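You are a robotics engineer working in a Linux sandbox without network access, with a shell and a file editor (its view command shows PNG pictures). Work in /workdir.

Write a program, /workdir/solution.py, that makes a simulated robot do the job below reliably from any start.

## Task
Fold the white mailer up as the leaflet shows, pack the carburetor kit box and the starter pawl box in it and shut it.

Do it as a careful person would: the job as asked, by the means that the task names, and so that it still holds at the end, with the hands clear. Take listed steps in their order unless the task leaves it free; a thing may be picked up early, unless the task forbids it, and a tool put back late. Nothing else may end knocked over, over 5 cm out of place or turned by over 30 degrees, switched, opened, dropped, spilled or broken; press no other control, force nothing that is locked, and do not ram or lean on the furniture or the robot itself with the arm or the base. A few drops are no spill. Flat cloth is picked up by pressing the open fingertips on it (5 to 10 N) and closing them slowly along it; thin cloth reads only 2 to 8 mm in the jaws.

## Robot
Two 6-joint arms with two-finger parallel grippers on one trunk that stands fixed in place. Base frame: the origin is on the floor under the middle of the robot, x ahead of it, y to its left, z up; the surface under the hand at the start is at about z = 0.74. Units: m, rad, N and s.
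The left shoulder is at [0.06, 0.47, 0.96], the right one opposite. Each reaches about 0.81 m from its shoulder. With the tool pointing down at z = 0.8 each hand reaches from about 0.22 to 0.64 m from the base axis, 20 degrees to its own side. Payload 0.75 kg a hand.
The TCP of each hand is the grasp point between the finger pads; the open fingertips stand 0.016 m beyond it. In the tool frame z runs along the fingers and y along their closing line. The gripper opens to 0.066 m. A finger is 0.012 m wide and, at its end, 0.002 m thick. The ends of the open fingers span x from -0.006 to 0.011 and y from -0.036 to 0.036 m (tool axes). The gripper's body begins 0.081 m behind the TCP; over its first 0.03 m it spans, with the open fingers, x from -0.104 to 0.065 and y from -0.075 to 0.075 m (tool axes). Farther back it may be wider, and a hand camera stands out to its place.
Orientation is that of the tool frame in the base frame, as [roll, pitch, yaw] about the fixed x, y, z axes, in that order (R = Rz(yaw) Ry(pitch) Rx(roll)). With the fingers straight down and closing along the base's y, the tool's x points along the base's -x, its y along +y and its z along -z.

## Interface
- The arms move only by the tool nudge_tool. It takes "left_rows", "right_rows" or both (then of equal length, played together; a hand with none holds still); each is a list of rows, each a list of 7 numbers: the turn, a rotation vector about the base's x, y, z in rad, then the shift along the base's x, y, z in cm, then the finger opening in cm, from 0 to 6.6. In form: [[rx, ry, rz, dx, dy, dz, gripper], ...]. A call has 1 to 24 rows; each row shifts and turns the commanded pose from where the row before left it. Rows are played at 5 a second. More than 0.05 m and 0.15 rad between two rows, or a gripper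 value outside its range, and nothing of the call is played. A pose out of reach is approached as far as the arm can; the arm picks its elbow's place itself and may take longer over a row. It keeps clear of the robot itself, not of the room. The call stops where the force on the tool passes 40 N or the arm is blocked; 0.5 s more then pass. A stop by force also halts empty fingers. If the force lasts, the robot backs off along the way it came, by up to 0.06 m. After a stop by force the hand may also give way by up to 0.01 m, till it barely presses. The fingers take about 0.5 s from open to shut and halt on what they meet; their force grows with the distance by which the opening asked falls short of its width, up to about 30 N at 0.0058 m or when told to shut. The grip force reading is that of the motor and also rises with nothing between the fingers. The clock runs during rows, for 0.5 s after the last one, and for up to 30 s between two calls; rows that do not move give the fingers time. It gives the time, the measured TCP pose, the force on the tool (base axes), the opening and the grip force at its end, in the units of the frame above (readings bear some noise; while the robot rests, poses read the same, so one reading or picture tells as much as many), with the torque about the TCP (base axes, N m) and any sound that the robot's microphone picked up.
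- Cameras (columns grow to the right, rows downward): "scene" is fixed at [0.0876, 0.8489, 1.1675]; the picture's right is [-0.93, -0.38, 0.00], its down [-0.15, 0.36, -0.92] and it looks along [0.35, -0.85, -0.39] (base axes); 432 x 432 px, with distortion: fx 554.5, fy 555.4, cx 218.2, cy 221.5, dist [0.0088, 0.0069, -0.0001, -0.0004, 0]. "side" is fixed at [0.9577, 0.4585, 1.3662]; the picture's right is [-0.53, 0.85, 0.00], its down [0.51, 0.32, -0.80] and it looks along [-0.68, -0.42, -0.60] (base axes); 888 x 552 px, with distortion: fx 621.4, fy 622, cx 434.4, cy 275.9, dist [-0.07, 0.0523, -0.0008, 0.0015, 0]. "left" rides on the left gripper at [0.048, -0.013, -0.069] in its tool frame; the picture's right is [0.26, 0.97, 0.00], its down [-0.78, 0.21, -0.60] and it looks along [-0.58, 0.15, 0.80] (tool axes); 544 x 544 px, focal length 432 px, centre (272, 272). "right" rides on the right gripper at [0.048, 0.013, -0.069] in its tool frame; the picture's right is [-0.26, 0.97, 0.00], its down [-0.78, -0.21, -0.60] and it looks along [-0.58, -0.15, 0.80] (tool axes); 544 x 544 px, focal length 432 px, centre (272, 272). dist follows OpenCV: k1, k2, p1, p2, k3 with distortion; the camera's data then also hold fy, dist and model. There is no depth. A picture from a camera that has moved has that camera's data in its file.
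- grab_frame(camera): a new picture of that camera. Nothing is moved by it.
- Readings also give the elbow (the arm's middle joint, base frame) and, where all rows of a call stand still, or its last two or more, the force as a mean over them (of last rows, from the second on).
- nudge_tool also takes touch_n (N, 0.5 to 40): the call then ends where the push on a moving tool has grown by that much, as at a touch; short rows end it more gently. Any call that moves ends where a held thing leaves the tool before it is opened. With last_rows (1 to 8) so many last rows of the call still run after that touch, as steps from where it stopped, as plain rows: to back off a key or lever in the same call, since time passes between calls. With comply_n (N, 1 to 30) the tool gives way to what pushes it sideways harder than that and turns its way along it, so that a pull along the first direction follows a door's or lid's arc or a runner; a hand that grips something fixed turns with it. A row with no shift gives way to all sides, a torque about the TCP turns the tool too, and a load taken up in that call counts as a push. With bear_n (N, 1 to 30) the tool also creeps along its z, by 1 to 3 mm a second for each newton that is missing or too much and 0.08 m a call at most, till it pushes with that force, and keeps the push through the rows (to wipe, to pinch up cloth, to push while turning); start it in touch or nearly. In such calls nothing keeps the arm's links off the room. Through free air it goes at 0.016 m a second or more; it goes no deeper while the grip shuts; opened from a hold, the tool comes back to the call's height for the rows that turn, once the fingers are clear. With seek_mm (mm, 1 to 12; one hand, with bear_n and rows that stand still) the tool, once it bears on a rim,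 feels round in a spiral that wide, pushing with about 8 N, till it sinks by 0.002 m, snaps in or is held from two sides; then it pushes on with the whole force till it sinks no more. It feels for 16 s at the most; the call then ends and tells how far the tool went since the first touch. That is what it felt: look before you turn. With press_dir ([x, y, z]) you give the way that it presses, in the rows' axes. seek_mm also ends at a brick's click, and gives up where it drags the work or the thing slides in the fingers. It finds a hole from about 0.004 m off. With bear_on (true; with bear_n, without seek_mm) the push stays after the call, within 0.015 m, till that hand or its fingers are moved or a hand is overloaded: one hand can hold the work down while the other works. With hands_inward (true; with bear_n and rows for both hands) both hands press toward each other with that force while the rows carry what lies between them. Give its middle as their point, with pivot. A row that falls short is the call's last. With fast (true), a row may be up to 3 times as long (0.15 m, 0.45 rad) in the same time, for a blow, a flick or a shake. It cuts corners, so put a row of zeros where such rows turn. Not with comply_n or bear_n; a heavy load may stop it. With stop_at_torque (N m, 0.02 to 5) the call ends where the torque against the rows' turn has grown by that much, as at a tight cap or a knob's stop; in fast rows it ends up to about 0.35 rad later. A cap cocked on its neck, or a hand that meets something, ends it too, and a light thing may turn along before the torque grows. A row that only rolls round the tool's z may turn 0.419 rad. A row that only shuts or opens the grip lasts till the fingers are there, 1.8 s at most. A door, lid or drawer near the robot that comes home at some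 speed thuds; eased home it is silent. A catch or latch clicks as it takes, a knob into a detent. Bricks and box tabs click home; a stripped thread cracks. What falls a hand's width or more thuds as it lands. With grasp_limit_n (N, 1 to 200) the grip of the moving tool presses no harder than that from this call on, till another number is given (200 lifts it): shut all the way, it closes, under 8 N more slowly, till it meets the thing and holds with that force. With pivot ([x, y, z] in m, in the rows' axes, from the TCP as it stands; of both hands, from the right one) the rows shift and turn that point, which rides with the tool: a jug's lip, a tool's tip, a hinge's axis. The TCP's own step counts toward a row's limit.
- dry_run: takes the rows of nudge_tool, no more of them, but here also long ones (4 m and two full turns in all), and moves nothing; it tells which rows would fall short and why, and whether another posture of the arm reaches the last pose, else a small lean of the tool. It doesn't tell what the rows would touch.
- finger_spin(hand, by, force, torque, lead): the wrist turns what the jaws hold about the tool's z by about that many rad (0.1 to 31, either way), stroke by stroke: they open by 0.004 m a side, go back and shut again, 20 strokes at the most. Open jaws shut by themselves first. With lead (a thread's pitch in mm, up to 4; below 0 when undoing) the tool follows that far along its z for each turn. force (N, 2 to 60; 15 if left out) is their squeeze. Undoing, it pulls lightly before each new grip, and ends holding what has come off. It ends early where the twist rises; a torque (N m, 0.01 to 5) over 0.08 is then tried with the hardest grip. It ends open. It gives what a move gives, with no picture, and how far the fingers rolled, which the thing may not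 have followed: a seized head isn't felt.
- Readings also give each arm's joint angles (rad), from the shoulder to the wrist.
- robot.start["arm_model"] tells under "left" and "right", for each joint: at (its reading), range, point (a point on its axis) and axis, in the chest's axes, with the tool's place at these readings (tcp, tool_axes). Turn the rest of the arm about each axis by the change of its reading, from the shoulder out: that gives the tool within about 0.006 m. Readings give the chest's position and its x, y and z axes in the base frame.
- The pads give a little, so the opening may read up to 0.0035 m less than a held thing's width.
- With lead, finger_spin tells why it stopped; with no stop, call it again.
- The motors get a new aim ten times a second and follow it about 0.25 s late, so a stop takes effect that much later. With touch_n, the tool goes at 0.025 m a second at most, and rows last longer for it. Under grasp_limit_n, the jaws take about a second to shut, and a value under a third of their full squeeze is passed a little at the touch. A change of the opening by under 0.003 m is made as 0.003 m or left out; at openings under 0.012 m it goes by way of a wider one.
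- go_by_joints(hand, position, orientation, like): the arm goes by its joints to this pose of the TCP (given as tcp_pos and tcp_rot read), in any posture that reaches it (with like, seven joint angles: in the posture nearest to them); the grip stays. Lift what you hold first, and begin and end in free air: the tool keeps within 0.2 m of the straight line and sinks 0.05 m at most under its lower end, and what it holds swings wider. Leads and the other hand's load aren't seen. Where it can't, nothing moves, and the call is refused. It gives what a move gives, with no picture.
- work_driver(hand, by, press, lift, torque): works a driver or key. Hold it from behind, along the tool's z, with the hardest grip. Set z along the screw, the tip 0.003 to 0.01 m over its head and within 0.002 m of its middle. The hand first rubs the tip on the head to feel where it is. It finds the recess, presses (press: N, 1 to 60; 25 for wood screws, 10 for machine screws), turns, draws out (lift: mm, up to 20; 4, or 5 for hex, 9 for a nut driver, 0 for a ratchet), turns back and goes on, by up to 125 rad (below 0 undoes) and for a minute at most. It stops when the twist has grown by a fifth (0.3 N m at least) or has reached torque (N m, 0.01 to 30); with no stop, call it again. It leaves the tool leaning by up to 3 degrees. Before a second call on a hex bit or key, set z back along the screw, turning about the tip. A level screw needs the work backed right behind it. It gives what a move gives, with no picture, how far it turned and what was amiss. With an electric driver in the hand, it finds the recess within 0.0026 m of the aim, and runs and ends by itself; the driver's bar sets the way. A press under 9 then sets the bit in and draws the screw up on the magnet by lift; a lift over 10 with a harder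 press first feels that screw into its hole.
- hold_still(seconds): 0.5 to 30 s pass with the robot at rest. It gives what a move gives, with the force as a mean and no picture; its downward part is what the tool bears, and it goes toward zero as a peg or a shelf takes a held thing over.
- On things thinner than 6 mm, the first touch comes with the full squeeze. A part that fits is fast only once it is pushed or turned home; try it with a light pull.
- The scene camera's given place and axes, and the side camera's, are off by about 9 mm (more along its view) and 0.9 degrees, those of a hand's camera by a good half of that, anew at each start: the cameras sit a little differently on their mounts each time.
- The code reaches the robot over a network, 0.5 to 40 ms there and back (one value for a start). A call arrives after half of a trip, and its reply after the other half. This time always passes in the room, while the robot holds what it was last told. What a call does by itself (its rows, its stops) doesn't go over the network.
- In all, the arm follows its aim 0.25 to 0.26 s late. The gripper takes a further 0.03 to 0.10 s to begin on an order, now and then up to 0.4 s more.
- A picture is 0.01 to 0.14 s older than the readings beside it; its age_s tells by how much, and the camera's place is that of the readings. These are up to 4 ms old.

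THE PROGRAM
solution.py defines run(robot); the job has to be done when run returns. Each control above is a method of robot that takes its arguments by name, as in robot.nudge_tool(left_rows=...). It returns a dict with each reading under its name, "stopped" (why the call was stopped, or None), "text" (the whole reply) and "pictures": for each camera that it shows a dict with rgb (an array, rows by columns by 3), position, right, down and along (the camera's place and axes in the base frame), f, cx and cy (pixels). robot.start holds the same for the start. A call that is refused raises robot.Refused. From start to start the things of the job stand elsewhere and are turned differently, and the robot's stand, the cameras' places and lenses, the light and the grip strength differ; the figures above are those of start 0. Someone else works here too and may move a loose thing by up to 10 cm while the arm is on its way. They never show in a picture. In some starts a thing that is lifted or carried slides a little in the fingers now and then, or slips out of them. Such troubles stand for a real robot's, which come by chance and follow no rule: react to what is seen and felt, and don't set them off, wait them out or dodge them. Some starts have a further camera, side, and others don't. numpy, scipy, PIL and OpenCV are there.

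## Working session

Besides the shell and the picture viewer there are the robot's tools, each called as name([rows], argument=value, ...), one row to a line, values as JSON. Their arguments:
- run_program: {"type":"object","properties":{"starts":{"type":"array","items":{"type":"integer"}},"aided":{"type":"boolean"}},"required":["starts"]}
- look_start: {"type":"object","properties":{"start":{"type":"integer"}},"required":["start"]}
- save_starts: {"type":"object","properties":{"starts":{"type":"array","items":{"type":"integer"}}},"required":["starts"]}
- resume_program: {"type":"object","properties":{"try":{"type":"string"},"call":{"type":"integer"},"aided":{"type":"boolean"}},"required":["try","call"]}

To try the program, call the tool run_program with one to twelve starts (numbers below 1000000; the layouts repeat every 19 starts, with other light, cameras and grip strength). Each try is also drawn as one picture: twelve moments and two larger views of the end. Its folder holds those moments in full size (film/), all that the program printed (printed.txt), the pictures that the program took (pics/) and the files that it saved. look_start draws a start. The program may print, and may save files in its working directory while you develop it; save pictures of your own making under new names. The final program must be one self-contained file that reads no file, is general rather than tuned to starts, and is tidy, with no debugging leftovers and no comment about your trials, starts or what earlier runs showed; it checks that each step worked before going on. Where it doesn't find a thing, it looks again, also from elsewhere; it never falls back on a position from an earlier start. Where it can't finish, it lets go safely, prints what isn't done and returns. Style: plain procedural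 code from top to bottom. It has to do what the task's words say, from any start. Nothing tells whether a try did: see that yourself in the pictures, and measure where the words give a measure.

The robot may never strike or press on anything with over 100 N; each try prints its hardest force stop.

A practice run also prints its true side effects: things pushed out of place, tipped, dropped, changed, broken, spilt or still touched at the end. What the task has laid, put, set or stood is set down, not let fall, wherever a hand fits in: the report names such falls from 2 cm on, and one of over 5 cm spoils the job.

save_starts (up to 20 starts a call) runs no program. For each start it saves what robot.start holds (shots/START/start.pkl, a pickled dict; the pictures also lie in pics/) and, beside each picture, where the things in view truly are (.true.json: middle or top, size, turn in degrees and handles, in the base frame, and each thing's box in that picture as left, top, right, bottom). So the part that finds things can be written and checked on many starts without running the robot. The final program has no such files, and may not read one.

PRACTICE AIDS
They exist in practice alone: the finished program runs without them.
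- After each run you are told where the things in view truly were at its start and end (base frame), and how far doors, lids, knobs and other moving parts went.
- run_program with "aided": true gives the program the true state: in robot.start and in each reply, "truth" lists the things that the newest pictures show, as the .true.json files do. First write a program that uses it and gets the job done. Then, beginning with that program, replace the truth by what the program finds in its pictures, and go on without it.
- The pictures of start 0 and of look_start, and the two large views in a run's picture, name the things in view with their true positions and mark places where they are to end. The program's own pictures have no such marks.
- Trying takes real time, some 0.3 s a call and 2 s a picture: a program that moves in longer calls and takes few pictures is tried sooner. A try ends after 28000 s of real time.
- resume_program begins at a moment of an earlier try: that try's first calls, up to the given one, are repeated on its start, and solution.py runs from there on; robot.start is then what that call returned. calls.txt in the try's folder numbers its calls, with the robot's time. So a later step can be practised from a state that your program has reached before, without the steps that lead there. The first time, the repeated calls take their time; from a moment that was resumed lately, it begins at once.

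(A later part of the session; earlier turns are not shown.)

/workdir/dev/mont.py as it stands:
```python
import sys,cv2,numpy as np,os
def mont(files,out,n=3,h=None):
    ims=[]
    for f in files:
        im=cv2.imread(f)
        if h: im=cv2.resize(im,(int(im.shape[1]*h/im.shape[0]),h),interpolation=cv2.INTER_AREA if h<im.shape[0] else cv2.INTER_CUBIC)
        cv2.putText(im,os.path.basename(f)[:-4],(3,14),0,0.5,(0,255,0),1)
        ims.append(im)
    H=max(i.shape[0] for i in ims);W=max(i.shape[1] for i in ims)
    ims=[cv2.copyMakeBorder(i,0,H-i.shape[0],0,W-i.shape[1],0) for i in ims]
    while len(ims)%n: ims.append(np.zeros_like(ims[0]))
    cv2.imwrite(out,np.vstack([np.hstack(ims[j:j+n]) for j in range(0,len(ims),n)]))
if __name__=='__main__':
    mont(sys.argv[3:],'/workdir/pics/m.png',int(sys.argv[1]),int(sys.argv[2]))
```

```bash
cd /workdir; ls; ls src dev; wc -l src/* dev/*; cat solution.py; cat dev/exp.py; cat dev/lib.py; cat dev/show.sh
```

```text
dev
pics
runs
shots
solution.py
src
start0
dev:
__pycache__
cal1.py
cal2.py
cal3.py
cal_15.pkl
ck_b1.pkl
ck_b2.pkl
ck_back.pkl
ck_bleft.pkl
ck_bright.pkl
ck_ears.pkl
ck_eleft.pkl
ck_eright.pkl
ck_f1.pkl
ck_front.pkl
ck_h1.pkl
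ck_h2.pkl
ck_hold.pkl
ck_lleft.pkl
ck_lright.pkl
ck_p0.pkl
ck_p1.pkl
ck_p2.pkl
ck_rleft.pkl
ck_rright.pkl
ck_s1.pkl
ck_s2.pkl
ck_s3.pkl
ck_s4.pkl
ck_s5.pkl
ck_s6.pkl
ck_s7.pkl
ck_s8.pkl
ck_w0.pkl
ck_wing.pkl
clear.py
d1.py
d2.py
exp.py
fing.py
fr3.py
fr4.py
fric.py
geo0.py
handview.py
kin.py
kp.py
lib.py
model.py
mont.py
mv.py
off.py
rect0.py
sag.py
sag2.py
show.sh
t_search.py
t_top.py

src:
a_base.py
b_model.py
b_route.py
c_see.py
d_cal.py
f_fold.py
    235 src/a_base.py
     85 src/b_model.py
    118 src/b_route.py
    220 src/c_see.py
     68 src/d_cal.py
    331 src/f_fold.py
      0 dev/__pycache__
     23 dev/cal1.py
     40 dev/cal2.py
     41 dev/cal3.py
      1 dev/cal_15.pkl
     35 dev/ck_b1.pkl
     42 dev/ck_b2.pkl
     30 dev/ck_back.pkl
     65 dev/ck_bleft.pkl
     64 dev/ck_bright.pkl
     84 dev/ck_ears.pkl
     88 dev/ck_eleft.pkl
     77 dev/ck_eright.pkl
     36 dev/ck_f1.pkl
     83 dev/ck_front.pkl
     33 dev/ck_h1.pkl
     33 dev/ck_h2.pkl
     33 dev/ck_hold.pkl
     42 dev/ck_lleft.pkl
    100 dev/ck_lright.pkl
     45 dev/ck_p0.pkl
     43 dev/ck_p1.pkl
     47 dev/ck_p2.pkl
     89 dev/ck_rleft.pkl
     86 dev/ck_rright.pkl
     44 dev/ck_s1.pkl
     76 dev/ck_s2.pkl
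     88 dev/ck_s3.pkl
     75 dev/ck_s4.pkl
    110 dev/ck_s5.pkl
     49 dev/ck_s6.pkl
     97 dev/ck_s7.pkl
     52 dev/ck_s8.pkl
     30 dev/ck_w0.pkl
     46 dev/ck_wing.pkl
     58 dev/clear.py
     15 dev/d1.py
      7 dev/d2.py
     91 dev/exp.py
     52 dev/fing.py
     11 dev/fr3.py
     10 dev/fr4.py
     13 dev/fric.py
     19 dev/geo0.py
     13 dev/handview.py
     52 dev/kin.py
     16 dev/kp.py
     11 dev/lib.py
     74 dev/model.py
     14 dev/mont.py
     64 dev/mv.py
     25 dev/off.py
     26 dev/rect0.py
     18 dev/sag.py
     21 dev/sag2.py
      5 dev/show.sh
      8 dev/t_search.py
     15 dev/t_top.py
   3622 total
import sys
sys.path.insert(0,'/workdir/dev')
from exp import *
def run(robot):
    resume(robot,'lright')
    fly('left',park_pose('left'))
    hold_astride('right'); raise_side('left'); look(); ck('rleft'); lock_side('left',False); let_go('right',90); away(); look(); ck('s8')
from lib import *
import lib
LOG=open('log.txt','w')
def pr(*a):
    print(*[np.round(x,1).tolist() if isinstance(x,np.ndarray) else (round(float(x),3) if isinstance(x,(float,np.floating)) else x) for x in a],file=LOG,flush=True)
def short(n): return ''.join(w[0] for w in n.split()).upper() if ' ' in n else n
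def T(*names):
    pl,f,th=truth_of(NOW['truth'])
    s=' '.join(f'{short(n)}={v:.{int(abs(v)<6)}f}' for n,v in f.items() if (not names and abs(v)>3.5) or any(k in n for k in names))
    if pl is not None:
        d=in_mailer(np.array(th['white mailer']['centre'])+[*NOW['toff'][:2],0]); s+=f" |d {d[0]:.0f} {d[1]:.0f} {d[2]:.0f} {np.degrees(pl[2]-NOW['place'][2]):.0f} t{th['white mailer']['tilt']}"
    return s
def H(h): 
    r=NOW['reply']; p=in_mailer(tip(h)[0]); g=in_mailer(ARM[h]['goal'][0])
    return f"{h[0]}:({p[0]:.0f},{p[1]:.0f},{p[2]:.1f}) e({p[0]-g[0]:.0f},{p[1]-g[1]:.0f},{p[2]-g[2]:.0f}) F{np.round(np.array(r[h+'_wrist_force'])@rot(EZ*NOW['place'][2])).astype(int).tolist()}".replace(', ',',')+(' STOP '+r['stopped'][:60] if r['stopped'] else '')
def setup(robot,tag):
    begin(Proxy(robot)); fn=f'/workdir/dev/cal_{tag}.pkl'
    if os.path.exists(fn):
        c=pickle.load(open(fn,'rb'))
        for h in SIDE: ARM[h].update(cal=c[h][0],mount=c[h][1]); ARM[h]['goal']=tip(h)
        NOW['place']=c['place']
        away()
    else:
        e=calibrate(); pr('cal',e,NOW['place'].tolist()); 
        for h in SIDE: pr(h,ARM[h]['cal']*1000)
        pickle.dump(dict(place=NOW['place'],**{h:(ARM[h]['cal'],ARM[h]['mount']) for h in SIDE}),open(fn,'wb'))
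    t=truth_of(robot.start['truth'])[0]; NOW['toff']=NOW['place']-t
def true_place():
    pl=truth_of(NOW['truth'])[0]; return pl+NOW['toff']

def finger(x,y,z,R,opening=66.0):
    """pose that puts the lower finger's end at x,y,z"""
    p,A=pose_at((x,y,z),R); return p+A[:,1]*opening/2000*np.sign(A[2,1]),A
def FH(h,opening=66.0):
    p,A=tip(h); g,B=ARM[h]['goal']; s=np.sign(B[2,1]); p=in_mailer(p-A[:,1]*opening/2000*s); g=in_mailer(g-B[:,1]*opening/2000*s)
    return f"{h[0]}f:({p[0]:.0f},{p[1]:.0f},{p[2]:.1f}) e({p[0]-g[0]:.0f},{p[1]-g[1]:.0f},{p[2]-g[2]:.1f}) F{np.round(np.array(NOW['reply'][h+'_wrist_force'])@rot(EZ*NOW['place'][2])).astype(int).tolist()}".replace(', ',',')

import copy
class Proxy:
    def __init__(s,robot,n=0): s.r=robot; s.start=robot.start; s.Refused=robot.Refused; s.n=n; s.log=[]
    def __getattr__(s,name):
        f=getattr(s.r,name)
        def g(**k):
            s.n+=1; r=f(**k)
            if name=='nudge_tool':
                s.log.append(({h:ARM[h]['command'] for h in SIDE},{a:b for a,b in r.items() if a not in('pictures','truth')}))
                snd=[l for l in r['text'].split('\n') if 'sound' in l.lower() or 'click' in l.lower()]
                if snd: pr('SOUND',snd)
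                if any('out of reach' in k for k in r): pr('REACH',[k for k in r if 'out of reach' in k][0][:40])
                if r['stopped']: pr('STOPPED',r['stopped'][:NOW.get('stoplen',100)])
            if 'truth' in r: NOW['truth']=r['truth']
            return r
        return g
def ck(name):
    pr('CK',name,NOW['robot'].n,'t',NOW['reply']['t'])
    pickle.dump((NOW['robot'].n,{k:v for k,v in NOW.items() if k not in('robot','views')},ARM),open(f'/workdir/dev/ck_{name}.pkl','wb'))
def resume(robot,name):
    n,now,arm=pickle.load(open(f'/workdir/dev/ck_{name}.pkl','rb'))
    NOW.update(folds={},boxes={},leaflet=0.62,carrying=False); NOW.update(now); ARM.update(arm); NOW['robot']=Proxy(robot,n)
def dump(): pickle.dump((NOW['robot'].log,ARM),open('calls.pkl','wb'))
def FM(f): return rot(EZ*NOW['place'][2])@np.array(f,float)
def hold(s): NOW['reply']=NOW['robot'].hold_still(seconds=s)
def EH(side='right'):
    f=truth_of(NOW['truth'])[1]; a=np.radians(np.cumsum([f.get(side+' '+n,np.nan) for n in('outer','top','inner')]))
    return f"edge {88.2+np.cos(a)@[69.1,6.8,67.4]:.1f},{np.sin(a)@[69.1,6.8,67.4]:.1f}"
def trace(tag,*hands):
    pr(' ',tag,*[H(h) for h in hands],T())
lib.trace=trace
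def look(cam='side'):
    snap('scene'); a=NOW['truth']; snap(cam); NOW['truth']=a+NOW['truth']; NOW['place']=true_place(); NOW['folds'].update(truth_of(NOW['truth'])[1]); pr('LOOK',NOW['place']*[1000,1000,57.3],T().split('|')[0])

def F(n): return truth_of(NOW['truth'])[1].get(n,np.nan)
def away():
    for h in SIDE: fly(h,park_pose(h))

_play=lib.play
def dev_play(paths,grips=None,free=False,**o):
    import inspect
    where=[f'{f.function}:{f.lineno}' for f in inspect.stack()[1:5] if f.function not in('move','fly','<module>')][:1]
    for h,path in paths.items():
        if OTHER[h] in paths: continue
        pl,bx,lf=NOW['place'],NOW['boxes'],NOW['leaflet']; NOW.update(place=None,boxes={},leaflet=9)
        pts,rad=obstacles(h); lib.TABLE=0
        g=ARM[h]['grip'] if not grips or h not in grips else float(np.broadcast_to(grips[h],len(path))[-1])
        qs=np.array([joints_for_tip(h,p) for p in path])
        c=min(room(h,q,hand_blocks(h,g),pts,rad) for q in qs[::-2])
        lib.TABLE=0.74; NOW.update(place=pl,boxes=bx,leaflet=lf)
        if c<0.008: pr('   TIGHT',h,where,round(c*1000))
        if qs[:,2].min()<0.5 or abs(qs[:,3]).max()>2.75 or qs[:,4].min()<0.22 or qs[:,4].max()>2.05 or abs(qs[:,5]).max()>2.97: pr('   JOINTS',h,where,qs[:,2:].min(0),qs[:,2:].max(0))
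    return _play(paths,grips,free,**o)
lib.play=dev_play
import glob as _g
for _f in sorted(_g.glob('/workdir/src/[a-y]_*.py')): exec(compile(open(_f).read(),_f,'exec'),globals())
import pickle,json,os,time
np.set_printoptions(suppress=True,linewidth=200,precision=3)
TN={'front wall':'front','back wall':'back','lid':'lid','tuck flap':'flap'}
for _w in SIDE: TN.update({_w+' front ear':_w+' front ear',_w+' back ear':_w+' back ear',_w+' outer wall':_w+' outer',_w+' wall top':_w+' top',_w+' inner wall':_w+' inner',_w+' lid wing':_w+' wing'})
def truth_of(things):
    th={t['name']:t for t in things}; m=th.get('white mailer')
    return (np.array([*m['centre'][:2],np.radians(m['yaw'])]) if m else None),{TN[n[13:]]:t['now'] for n,t in th.items() if 'now' in t},th
def shot_truth(i):
    return truth_of([t for f in _g.glob(f'/workdir/shots/{i}/pics/*.true.json') for t in json.load(open(f))['things']])
#!/bin/bash
# usage: show.sh [n pics] [cols] [height]
d=$(ls -dt /workdir/runs/*/ | head -1); cd $d; echo $d; cat log.txt | sed -E 's/ [LR][FB]E=(9[6-9]|10[0-2])\b//g; s/ R[IOT]=(8[7-9]|9[0-3])\b//g; s/ R[FB]E=(89|90)\b//g; s/ lid=[0-6]\.[0-9]//; s/ \|d -?0 -?[01] [12] -?0 t0//'
[ -n "$1" ] && cd pics && python3 /workdir/dev/mont.py ${2:-3} ${3:-400} $(ls *.png | sort -n | tail -$1)
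exit 0wc: dev/__pycache__: Is a directory
```

```bash
cd /workdir; cat src/a_base.py src/b_model.py src/b_route.py
```

```text
import cv2
import numpy as np
from scipy.ndimage import map_coordinates
from scipy.optimize import least_squares
from scipy.spatial.transform import Rotation

# ---------------------------------------------------------------- figures

TABLE = 0.74
CARD = 0.0028
SIDE = {"left": 1, "right": -1}
OTHER = {"left": "right", "right": "left"}
EX, EY, EZ = np.eye(3)

UPPER_ARM, FOREARM, HAND = np.hypot(0.3, 0.06), 0.3, 0.1997
TIP = np.array([0.0036, 0.0, 0.016])  # middle of the fingers' ends, from the TCP
STIFFNESS = np.array([70.0, 265.0, 227.0, 78.0, 75.0, 30.0])  # of each joint, N m / rad
OPEN = 66.0

NOW = {}  # the robot, its last reply and what is known of the mailer
ARM = {}  # per hand: command, grip and calibration


class Stuck(Exception):
    """A step that cannot be finished."""


# ---------------------------------------------------------------- geometry

def unit(v):
    v = np.asarray(v, float)
    return v / np.linalg.norm(v)


def rot(v):
    return cv2.Rodrigues(np.asarray(v, float))[0]


def rotvec(R):
    return Rotation.from_matrix(R).as_rotvec()


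def turn(axis, degrees):
    return rot(np.asarray(axis, float) * np.radians(degrees))


def tilted(azimuth, tilt, spin=0.0):
    """Tool axes: leaning by tilt from straight down, pointing toward azimuth, spun about z."""
    return turn(EZ, azimuth) @ turn(EY, 180 - tilt) @ turn(EZ, spin)


def shoulder(hand):
    return np.array([0.06, 0.47 * SIDE[hand], 0.96])


def forward(hand, q):
    """TCP pose for six joint angles."""
    s = -SIDE[hand]
    R = rot(EZ * s * q[0]) @ rot(EY * q[1])
    p = shoulder(hand) + R @ [0.06, 0, 0.3]
    R = R @ rot(EY * q[2]) @ rot(EZ * s * q[3])
    p = p + R[:, 2] * FOREARM
    R = R @ rot(EY * q[4]) @ rot(EZ * s * q[5])
    return p + R[:, 2] * HAND, R


def inverse(hand, p, R):
    """Joint angles for a TCP pose; the arm is stretched out where the pose is too far."""
    s = -SIDE[hand]
    w = p - HAND * R[:, 2] - shoulder(hand)
    d = min(np.linalg.norm(w), UPPER_ARM + FOREARM - 1e-5)
    heading, crank = np.arctan2(w[1], w[0]), np.arctan2(0.06, 0.3)
    lift = np.arctan2(np.hypot(w[0], w[1]), w[2]) - crank
    lift -= np.arccos((UPPER_ARM ** 2 + d * d - FOREARM ** 2) / (2 * UPPER_ARM * d))
    elbow = np.pi + crank - np.arccos((UPPER_ARM ** 2 + FOREARM ** 2 - d * d) / (2 * UPPER_ARM * FOREARM))
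    M = (rot(EZ * heading) @ rot(EY * (lift + elbow))).T @ R
    return np.array([s * heading, lift, elbow, s * np.arctan2(M[1, 2], M[0, 2]),
                     np.arccos(np.clip(M[2, 2], -1, 1)), s * np.arctan2(M[2, 1], -M[2, 0])])


def tip_from_joints(hand, q, cal=None):
    """True fingertip pose for joint readings. cal: joint offsets, shoulder shift, tool shift."""
    cal = ARM[hand]["cal"] if cal is None else cal
    p, R = forward(hand, q + cal[:6])
    return p + cal[6:9] + R @ (TIP + cal[9:12]), R


def joints_for_tip(hand, pose):
    cal = ARM[hand]["cal"]
    p, R = pose
    return inverse(hand, p - cal[6:9] - R @ (TIP + cal[9:12]), R) - cal[:6]


def read_pose(hand, reply):
    return np.array(reply[hand + "_tcp_pos"]), Rotation.from_euler("xyz", reply[hand + "_tcp_rot"]).as_matrix()


def joints(hand):
    return inverse(hand, *read_pose(hand, NOW["reply"]))


def tip(hand):
    return tip_from_joints(hand, joints(hand))


def reachable(hand, pose):
    q = joints_for_tip(hand, pose)
    return q[2] > 0.5 and abs(q[3]) < 2.6 and 0.2 < q[4] < 2.1 and abs(q[5]) < 2.95


def jacobian(hand, q):
    return np.array([tip_from_joints(hand, q + step)[0] - tip_from_joints(hand, q - step)[0]
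                     for step in np.eye(6) * 1e-4]).T / 2e-4


def pressed(hand, pose, force):
    """The pose to aim at, so that the soft arm pushes with this force on something at that pose."""
    q = joints_for_tip(hand, pose)
    return tip_from_joints(hand, q + jacobian(hand, q).T @ force / STIFFNESS)


def droop(q):
    """How far each joint gives under the arm's own weight."""
    s, c = np.sin(q[1] + q[2]), np.cos(q[1] + q[2])
    elbow = 0.06 * np.cos(q[1]) + 0.3 * np.sin(q[1])
    hand = 0.3 * s + 0.1 * (np.cos(q[4]) * s + np.sin(q[4]) * np.cos(q[3]) * c)
    return np.array([0, 0.063 * elbow + 0.026 * hand, 0.03 * hand, -0.02 * np.sin(q[4]) * np.sin(q[3]) * s,
                     0.007 * (np.sin(q[4]) * c + np.cos(q[4]) * np.cos(q[3]) * s), 0])


def trail(q):
    """How far each joint trails its aim by friction."""
    return np.array([5.5, 4.0, 6.2, 1.2, 2.0, 5.5]) * 1e-3 + np.abs(droop(q)) * [0, 0.5, 0.2, 0.1, 0, 0]


def blend(a, b, t):
    return a[0] + (b[0] - a[0]) * t, rot(rotvec(b[1] @ a[1].T) * t) @ a[1]


# ---------------------------------------------------------------- moving

def begin(robot):
    NOW.update(robot=robot, reply=robot.start, place=None, folds={}, boxes={}, leaflet=0.58, carrying=False)
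    for hand in SIDE:
        ARM[hand] = dict(cal=np.zeros(15), sag=np.zeros(6), grip=round(robot.start[hand + "_finger_gap"] * 1000, 1))
        position, axes = park_pose(hand)
        NOW["reply"] = robot.go_by_joints(hand=hand, position=position.tolist(),
                                          orientation=Rotation.from_matrix(axes).as_euler("xyz").tolist())
        restart_command(hand)
        ARM[hand]["command"] = (position, axes)


def restart_command(hand):
    """The robot's command is the measured pose at the start and after a stop."""
    arm = ARM[hand]
    arm.update(command=read_pose(hand, NOW["reply"]), aim=joints(hand), goal=tip(hand), way=np.zeros(6))


def play(paths, grips=None, free=False, **options):
    """Play one fingertip pose a row, leading each joint by its friction. True if not stopped.

    After a move in free air the joints' sag is learnt from where they came to rest.
    """
    count = len(next(iter(paths.values())))
    for first in range(0, count, 24):
        rows = {}
        for hand, path in paths.items():
            arm = ARM[hand]
            rows[hand + "_rows"] = []
            for i in range(first, min(first + 24, count)):
                if grips and hand in grips:
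                    arm["grip"] = float(np.broadcast_to(grips[hand], count)[i])
                q = joints_for_tip(hand, path[i])
                arm["way"] = np.clip(arm["way"] + (q - arm["aim"]) / 0.001, -1, 1)
                p, R = forward(hand, q - droop(q) - arm["sag"] + arm["way"] * trail(q))
                spin, shift = rotvec(R @ arm["command"][1].T), p - arm["command"][0]
                spin *= min(1, 0.148 / (np.linalg.norm(spin) + 1e-9))
                shift *= min(1, 0.049 / (np.linalg.norm(shift) + 1e-9))
                rows[hand + "_rows"].append([*map(float, spin), *map(float, shift * 100), arm["grip"] / 10])
                arm.update(aim=q, goal=path[i], command=(arm["command"][0] + shift, rot(spin) @ arm["command"][1]))
        reply = NOW["reply"] = NOW["robot"].nudge_tool(**rows, **options)
        short = [hand for hand in paths if any(key.startswith(hand + " hand out of reach") for key in reply)]
        if reply["stopped"] or short:
            goals = {hand: ARM[hand]["goal"] for hand in SIDE}
            for hand in SIDE if reply["stopped"] else paths:
                restart_command(hand)
            if "left the tool" not in (reply["stopped"] or "") or NOW["carrying"]:
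                return False
            row = first + int(reply["stopped"].split()[3]) - 1
            rest = {hand: paths[hand][row:] if hand in paths else [goals[hand]] * (count - row) for hand in SIDE}
            return play(rest, {hand: np.broadcast_to(values, count)[row:] for hand, values in (grips or {}).items()}, **options)
    if free:
        for hand in paths:
            arm = ARM[hand]
            arm["aim"] = joints(hand)
            arm["sag"] += 0.5 * (arm["aim"] - inverse(hand, *arm["command"]) - droop(arm["aim"])
                                 + arm["way"] * trail(arm["aim"]) - arm["sag"])
    return True


def spaced(hand, poses, step):
    """Distance along a chain of poses from the hand's last goal on, in rows of step mm."""
    chain = [ARM[hand]["goal"]] + poses
    return [max(np.linalg.norm(b[0] - a[0]) * 1000 / step, np.linalg.norm(rotvec(b[1] @ a[1].T)) / 0.1)
            for a, b in zip(chain, chain[1:])]


def move(step=15.0, grips=None, free=False, options=None, **goals):
    """Straight lines through each hand's pose or list of poses, both hands in step."""
    goals = {hand: goal if isinstance(goal, list) else [goal] for hand, goal in goals.items()}
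    legs = max(len(poses) for poses in goals.values())
    goals = {hand: poses + poses[-1:] * (legs - len(poses)) for hand, poses in goals.items()}
    counts = np.ceil(np.max([spaced(hand, poses, step) for hand, poses in goals.items()], axis=0) + 1e-6)
    paths = {}
    for hand, poses in goals.items():
        chain = [ARM[hand]["goal"]] + poses
        paths[hand] = [blend(a, b, k / n) for a, b, n in zip(chain, chain[1:], counts) for k in np.arange(1, n + 1)]
    return play(paths, grips, free, **(options or {}))


def settle(*hands, within=0.0015):
    """In free air: correct until the fingertips are where they were sent."""
    for _ in range(3):
        off = [hand for hand in hands if np.linalg.norm(tip(hand)[0] - ARM[hand]["goal"][0]) > within]
        if not off:
            return
        play({hand: [ARM[hand]["goal"]] * 2 for hand in off}, free=True)


def grip(rows=3, options=None, **openings):
    play({hand: [ARM[hand]["goal"]] * rows for hand in openings}, openings, **(options or {}))


def gap(hand):
    return NOW["reply"][hand + "_finger_gap"] * 1000


# ---------------------------------------------------------------- the mailer's shape

def mirrored(points, sx=1, sy=1):
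    points = [(x * sx, y * sy) for x, y in points]
    return points if sx * sy > 0 else points[::-1]


def blank_panels():
    """name: (parent, point on the crease, its axis, outline), in mm on the flat blank.

    X runs to the right along the floor, Y toward the lid.
    """
    ear = [(85, 55), (128, 55), (131.5, 58.5), (131.5, 102.5), (107, 117.5), (85, 118.7)]
    panels = {
        "floor": (None, (0, 0), (1, 0), [(-88.2, -51.5), (88.2, -51.5), (88.2, 51.5), (-88.2, 51.5)]),
        "front": ("floor", (0, -51.5), (-1, 0), [(-85, -120.5), (-10, -120.5), (-7, -113.8), (0, -111), (7, -113.8),
                                                 (10, -120.5), (85, -120.5), (85, -51.5), (-85, -51.5)]),
        "back": ("floor", (0, 51.5), (1, 0), [(-85, 51.5), (85, 51.5), (85, 120.7), (-85, 120.7)]),
        "lid": ("back", (0, 120.7), (1, 0), [(-77, 120.7), (77, 120.7), (77, 220.1), (-77, 220.1)]),
        "flap": ("lid", (0, 220.1), (1, 0), [(-72, 220.1), (72, 220.1), (70, 262), (67.5, 272), (60, 279.5), (50, 282),
                                             (-50, 282), (-60, 279.5), (-67.5, 272), (-70, 262)])}
    for hand, side in SIDE.items():
        s = -side
        for name, parent, x, outline in (
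                ("front ear", "front", 85, mirrored(ear, 1, -1)),
                ("back ear", "back", 85, ear),
                ("outer", "floor", 88.2, [(88.2, -53), (157.3, -53), (157.3, 53), (88.2, 53)]),
                ("top", hand + " outer", 157.3, [(157.3, -49.5), (164.1, -49.3), (164.1, 49.3), (157.3, 49.5)]),
                ("inner", hand + " top", 164.1, [(164.1, -49.3), (231.5, -46.2), (231.5, -9), (234.3, -8), (234.3, 8),
                                                 (231.5, 9), (231.5, 46.2), (164.1, 49.3)]),
                ("wing", "lid", 77, [(77, 123), (86, 124), (96, 127.5), (108, 134), (122, 146.5), (136, 164.5),
                                     (136, 191.5), (77, 213.5)])):
            panels[hand + " " + name] = (parent, (x * s, 0), (0, -s), mirrored(outline, s))
    return panels


PANELS = blank_panels()


def panel_frames(place, folds):
    """Each panel's (R, t) from the flat blank (m, z = 0 in mid card) to the base frame."""
    frames = {"floor": (rot(EZ * place[2]), np.array([place[0], place[1], TABLE + CARD / 2]))}
    for name, (parent, point, axis, _) in PANELS.items():
        if parent:
            R0, t0 = frames[parent]
            point, R = np.array([*point, 0]) / 1000, turn([*axis, 0], folds.get(name, 0))
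            frames[name] = (R0 @ R, t0 + R0 @ (point - R @ point))
    return frames


def blank_outline(step):
    """Points (m) on the flat blank's rim, with their outward normals."""
    polygons = [np.array(panel[3], np.float32) for panel in PANELS.values()]
    points, normals = [], []
    for polygon in polygons:
        for a, b in zip(polygon, np.roll(polygon, -1, 0)):
            length = np.linalg.norm(b - a)
            normal, count = np.array([b[1] - a[1], a[0] - b[0]]) / length, max(int(length / step), 1)
            for t in (np.arange(count) + 0.5) / count:
                p = a + (b - a) * t
                beyond = tuple(map(float, p + normal * 5))
                if length > 3 and all(cv2.pointPolygonTest(other, beyond, False) < 0 for other in polygons):
                    points.append([*p / 1000, CARD / 2])
                    normals.append([*normal, 0])
    return np.array(points), np.array(normals)


RIM, RIM_OUT = blank_outline(5)


def at(x, y, z):
    """Base-frame point for mm in the mailer's frame, z from the table."""
    place = NOW["place"]
    return np.array([place[0], place[1], TABLE]) + rot(EZ * place[2]) @ np.array([x, y, z]) / 1000


def pose_at(point, axes):
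    """Fingertip pose from a point (mm) and tool axes in the mailer's frame."""
    return at(*point), rot(EZ * NOW["place"][2]) @ axes


def in_mailer(p):
    return (p - at(0, 0, 0)) @ rot(EZ * NOW["place"][2]) * 1000


# ---------------------------------------------------------------- ways through free air

def hand_blocks(hand, opening):
    """The gripper as boxes (low corner, high corner) in the fingertip frame."""
    lens = -13 * SIDE[hand]
    blocks = [[(-24, -77, -117), (26, 77, -90)], [(20, lens - 12, -109), (63, lens + 12, -87)],
              [(-115, -35, -155), (-40, 35, -110)], [(-42, -38, -250), (30, 38, -117)]]
    for x0, x1, y0, y1, z0, z1 in ((-9, 8, 0, 7, -14, 0), (-15, 12, 1, 14, -30, -14),
                                   (-22, 17, 3, 22, -48, -30), (-29, 24, 5, 28, -90, -48)):
        blocks += [[(x0, opening / 2 + y0, z0), (x1, opening / 2 + y1, z1)],
                   [(x0, -opening / 2 - y1, z0), (x1, -opening / 2 - y0, z1)]]
    return np.array(blocks, float) / 1000


def lattice(low, high, step):
    axes = [np.linspace(a, b, int((b - a) / step) + 2) for a, b in zip(low, high)]
    return np.stack(np.meshgrid(*axes), -1).reshape(-1, len(axes))


def forearm_points(hand, q, pose):
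    R = rot(EZ * -SIDE[hand] * q[0]) @ rot(EY * q[1])
    elbow, wrist = shoulder(hand) + R @ [0.06, 0, 0.3], pose[0] - pose[1][:, 2] * (HAND + TIP[2])
    return wrist + np.linspace(0, 1, 7)[:, None] * (elbow - wrist)


def panel_points(outline):
    polygon = np.array(outline, np.float32)
    points = [p for p in lattice(polygon.min(0), polygon.max(0), 14)
              if cv2.pointPolygonTest(polygon, (float(p[0]), float(p[1])), False) >= 0]
    return np.c_[np.vstack([points, polygon]) / 1000, np.zeros(len(points) + len(polygon))]


PANEL_POINTS = {name: panel_points(panel[3]) for name, panel in PANELS.items()}


def obstacles(hand):
    """Points on the mailer, the small boxes and the other arm, and each point's radius."""
    other = OTHER[hand]
    p, R = pose = tip(other)
    points = [p + lattice(*block, 0.025) @ R.T for block in hand_blocks(other, gap(other))]
    if NOW["place"] is not None:
        points += [t + PANEL_POINTS[name] @ R.T for name, (R, t) in panel_frames(NOW["place"], NOW["folds"]).items()]
    for box in NOW["boxes"].values():
        points.append(box["middle"] + lattice(-box["size"] / 2, box["size"] / 2, 0.02) @ rot(EZ * box["yaw"]).T)
    points = np.vstack(points + [forearm_points(other, joints(other), pose)])
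    return points, np.r_[np.zeros(len(points) - 7), np.full(7, 0.05)]


def room(hand, q, blocks, points, radii):
    """How far (m) the arm at these joint angles is from everything else."""
    p, R = pose = tip_from_joints(hand, q)
    near = np.linalg.norm(points - p + R[:, 2] * 0.11, axis=1) < 0.23
    local = ((points[near] - p) @ R)[:, None]
    beyond = np.maximum(blocks[:, 0] - local, local - blocks[:, 1])
    gaps = np.linalg.norm(np.maximum(beyond, 0), axis=2) + np.minimum(beyond.max(2), 0) - radii[near, None]
    arm = np.linalg.norm(points[:, None] - forearm_points(hand, q, pose), axis=2) - radii[:, None] - 0.045
    picks = np.array(np.meshgrid([0, 1], [0, 1], [0, 1])).reshape(3, -1).T
    x, _, z = (p + blocks[:, picks, [0, 1, 2]].reshape(-1, 3) @ R.T).T
    return min(gaps.min(initial=1), arm.min(), z.min() - TABLE - 0.005, np.maximum(x - 0.17, z - 0.825).min(),
               (NOW["leaflet"] + 0.3 * (z - TABLE) - x).min())


def travel(a, b):
    """Roughly how far (m) the hand's parts go between two sets of joint angles."""
    return np.linalg.norm((b - a) * [0.5, 0.5, 0.45, 0.2, 0.25, 0.14])


def route(hand, start, end, opening):
    """Joint angles to pass on a clear way, by two random trees that grow toward each other."""
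    blocks, (points, radii) = hand_blocks(hand, opening), obstacles(hand)
    ends = [(q, room(hand, q, blocks, points, radii) - 0.003) for q in (start, end)]

    def clear(a, b):
        count = int(travel(a, b) / 0.012) + 1
        for q in a + (b - a) * np.arange(1, count + 1)[:, None] / count:
            needed = min([0.025] + [space + 0.2 * travel(q, tight) for tight, space in ends])
            if room(hand, q, blocks, points, radii) < needed:
                return False
        return True

    if clear(start, end):
        return [start, end]
    random, trees = np.random.default_rng(0), [[[start]], [[end]]]
    for k in range(1200):
        mine, theirs = trees[k % 2], trees[1 - k % 2]
        target = start + (end - start) * random.uniform() + random.normal(size=6) * [0.3, 0.25, 0.3, 0.3, 0.3, 0.3]
        target = np.clip(target, [-3, -3, 0.5, -2.7, 0.25, -2.95], [3, 3, 2.6, 2.7, 2.0, 2.95])
        branch = min(mine, key=lambda way: travel(way[-1], target))
        new = branch[-1] + (target - branch[-1]) * min(1, random.uniform(0.03, 0.15) / travel(branch[-1], target))
        if not clear(branch[-1], new):
            continue
        mine.append(branch + [new])
        meeting = min(theirs, key=lambda way: travel(way[-1], new))
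        if clear(new, meeting[-1]):
            way = mine[-1] + meeting[::-1] if k % 2 == 0 else meeting + mine[-1][::-1]
            short = [0]
            while short[-1] < len(way) - 1:
                short.append(next(i for i in range(len(way) - 1, short[-1], -1)
                                  if i == short[-1] + 1 or clear(way[short[-1]], way[i])))
            return [way[i] for i in short]
    raise Stuck("no clear way for the %s hand" % hand)


def fly(hand, pose, opening=None):
    """Through free air and round what stands in the way, joint by joint."""
    opening = ARM[hand]["grip"] if opening is None else opening
    way = route(hand, joints_for_tip(hand, ARM[hand]["goal"]), joints_for_tip(hand, pose),
                opening if opening > 0 else max(gap(hand), 0) * (ARM[hand]["grip"] == 0))
    path = []
    for a, b in zip(way, way[1:]):
        poses = [tip_from_joints(hand, a + (b - a) * t) for t in np.linspace(0, 1, 9)]
        count = 2 + int(8 * max(max(np.linalg.norm(u[0] - v[0]) / 0.03, np.linalg.norm(rotvec(u[1] @ v[1].T)) / 0.115)
                                for u, v in zip(poses, poses[1:])))
        path += [tip_from_joints(hand, a + (b - a) * t) for t in [*np.arange(1, count) / count, 1 - 0.3 / count, 1]]
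    if not play({hand: path}, {hand: opening}, free=True):
        raise Stuck("the %s hand was stopped on its way" % hand)
```

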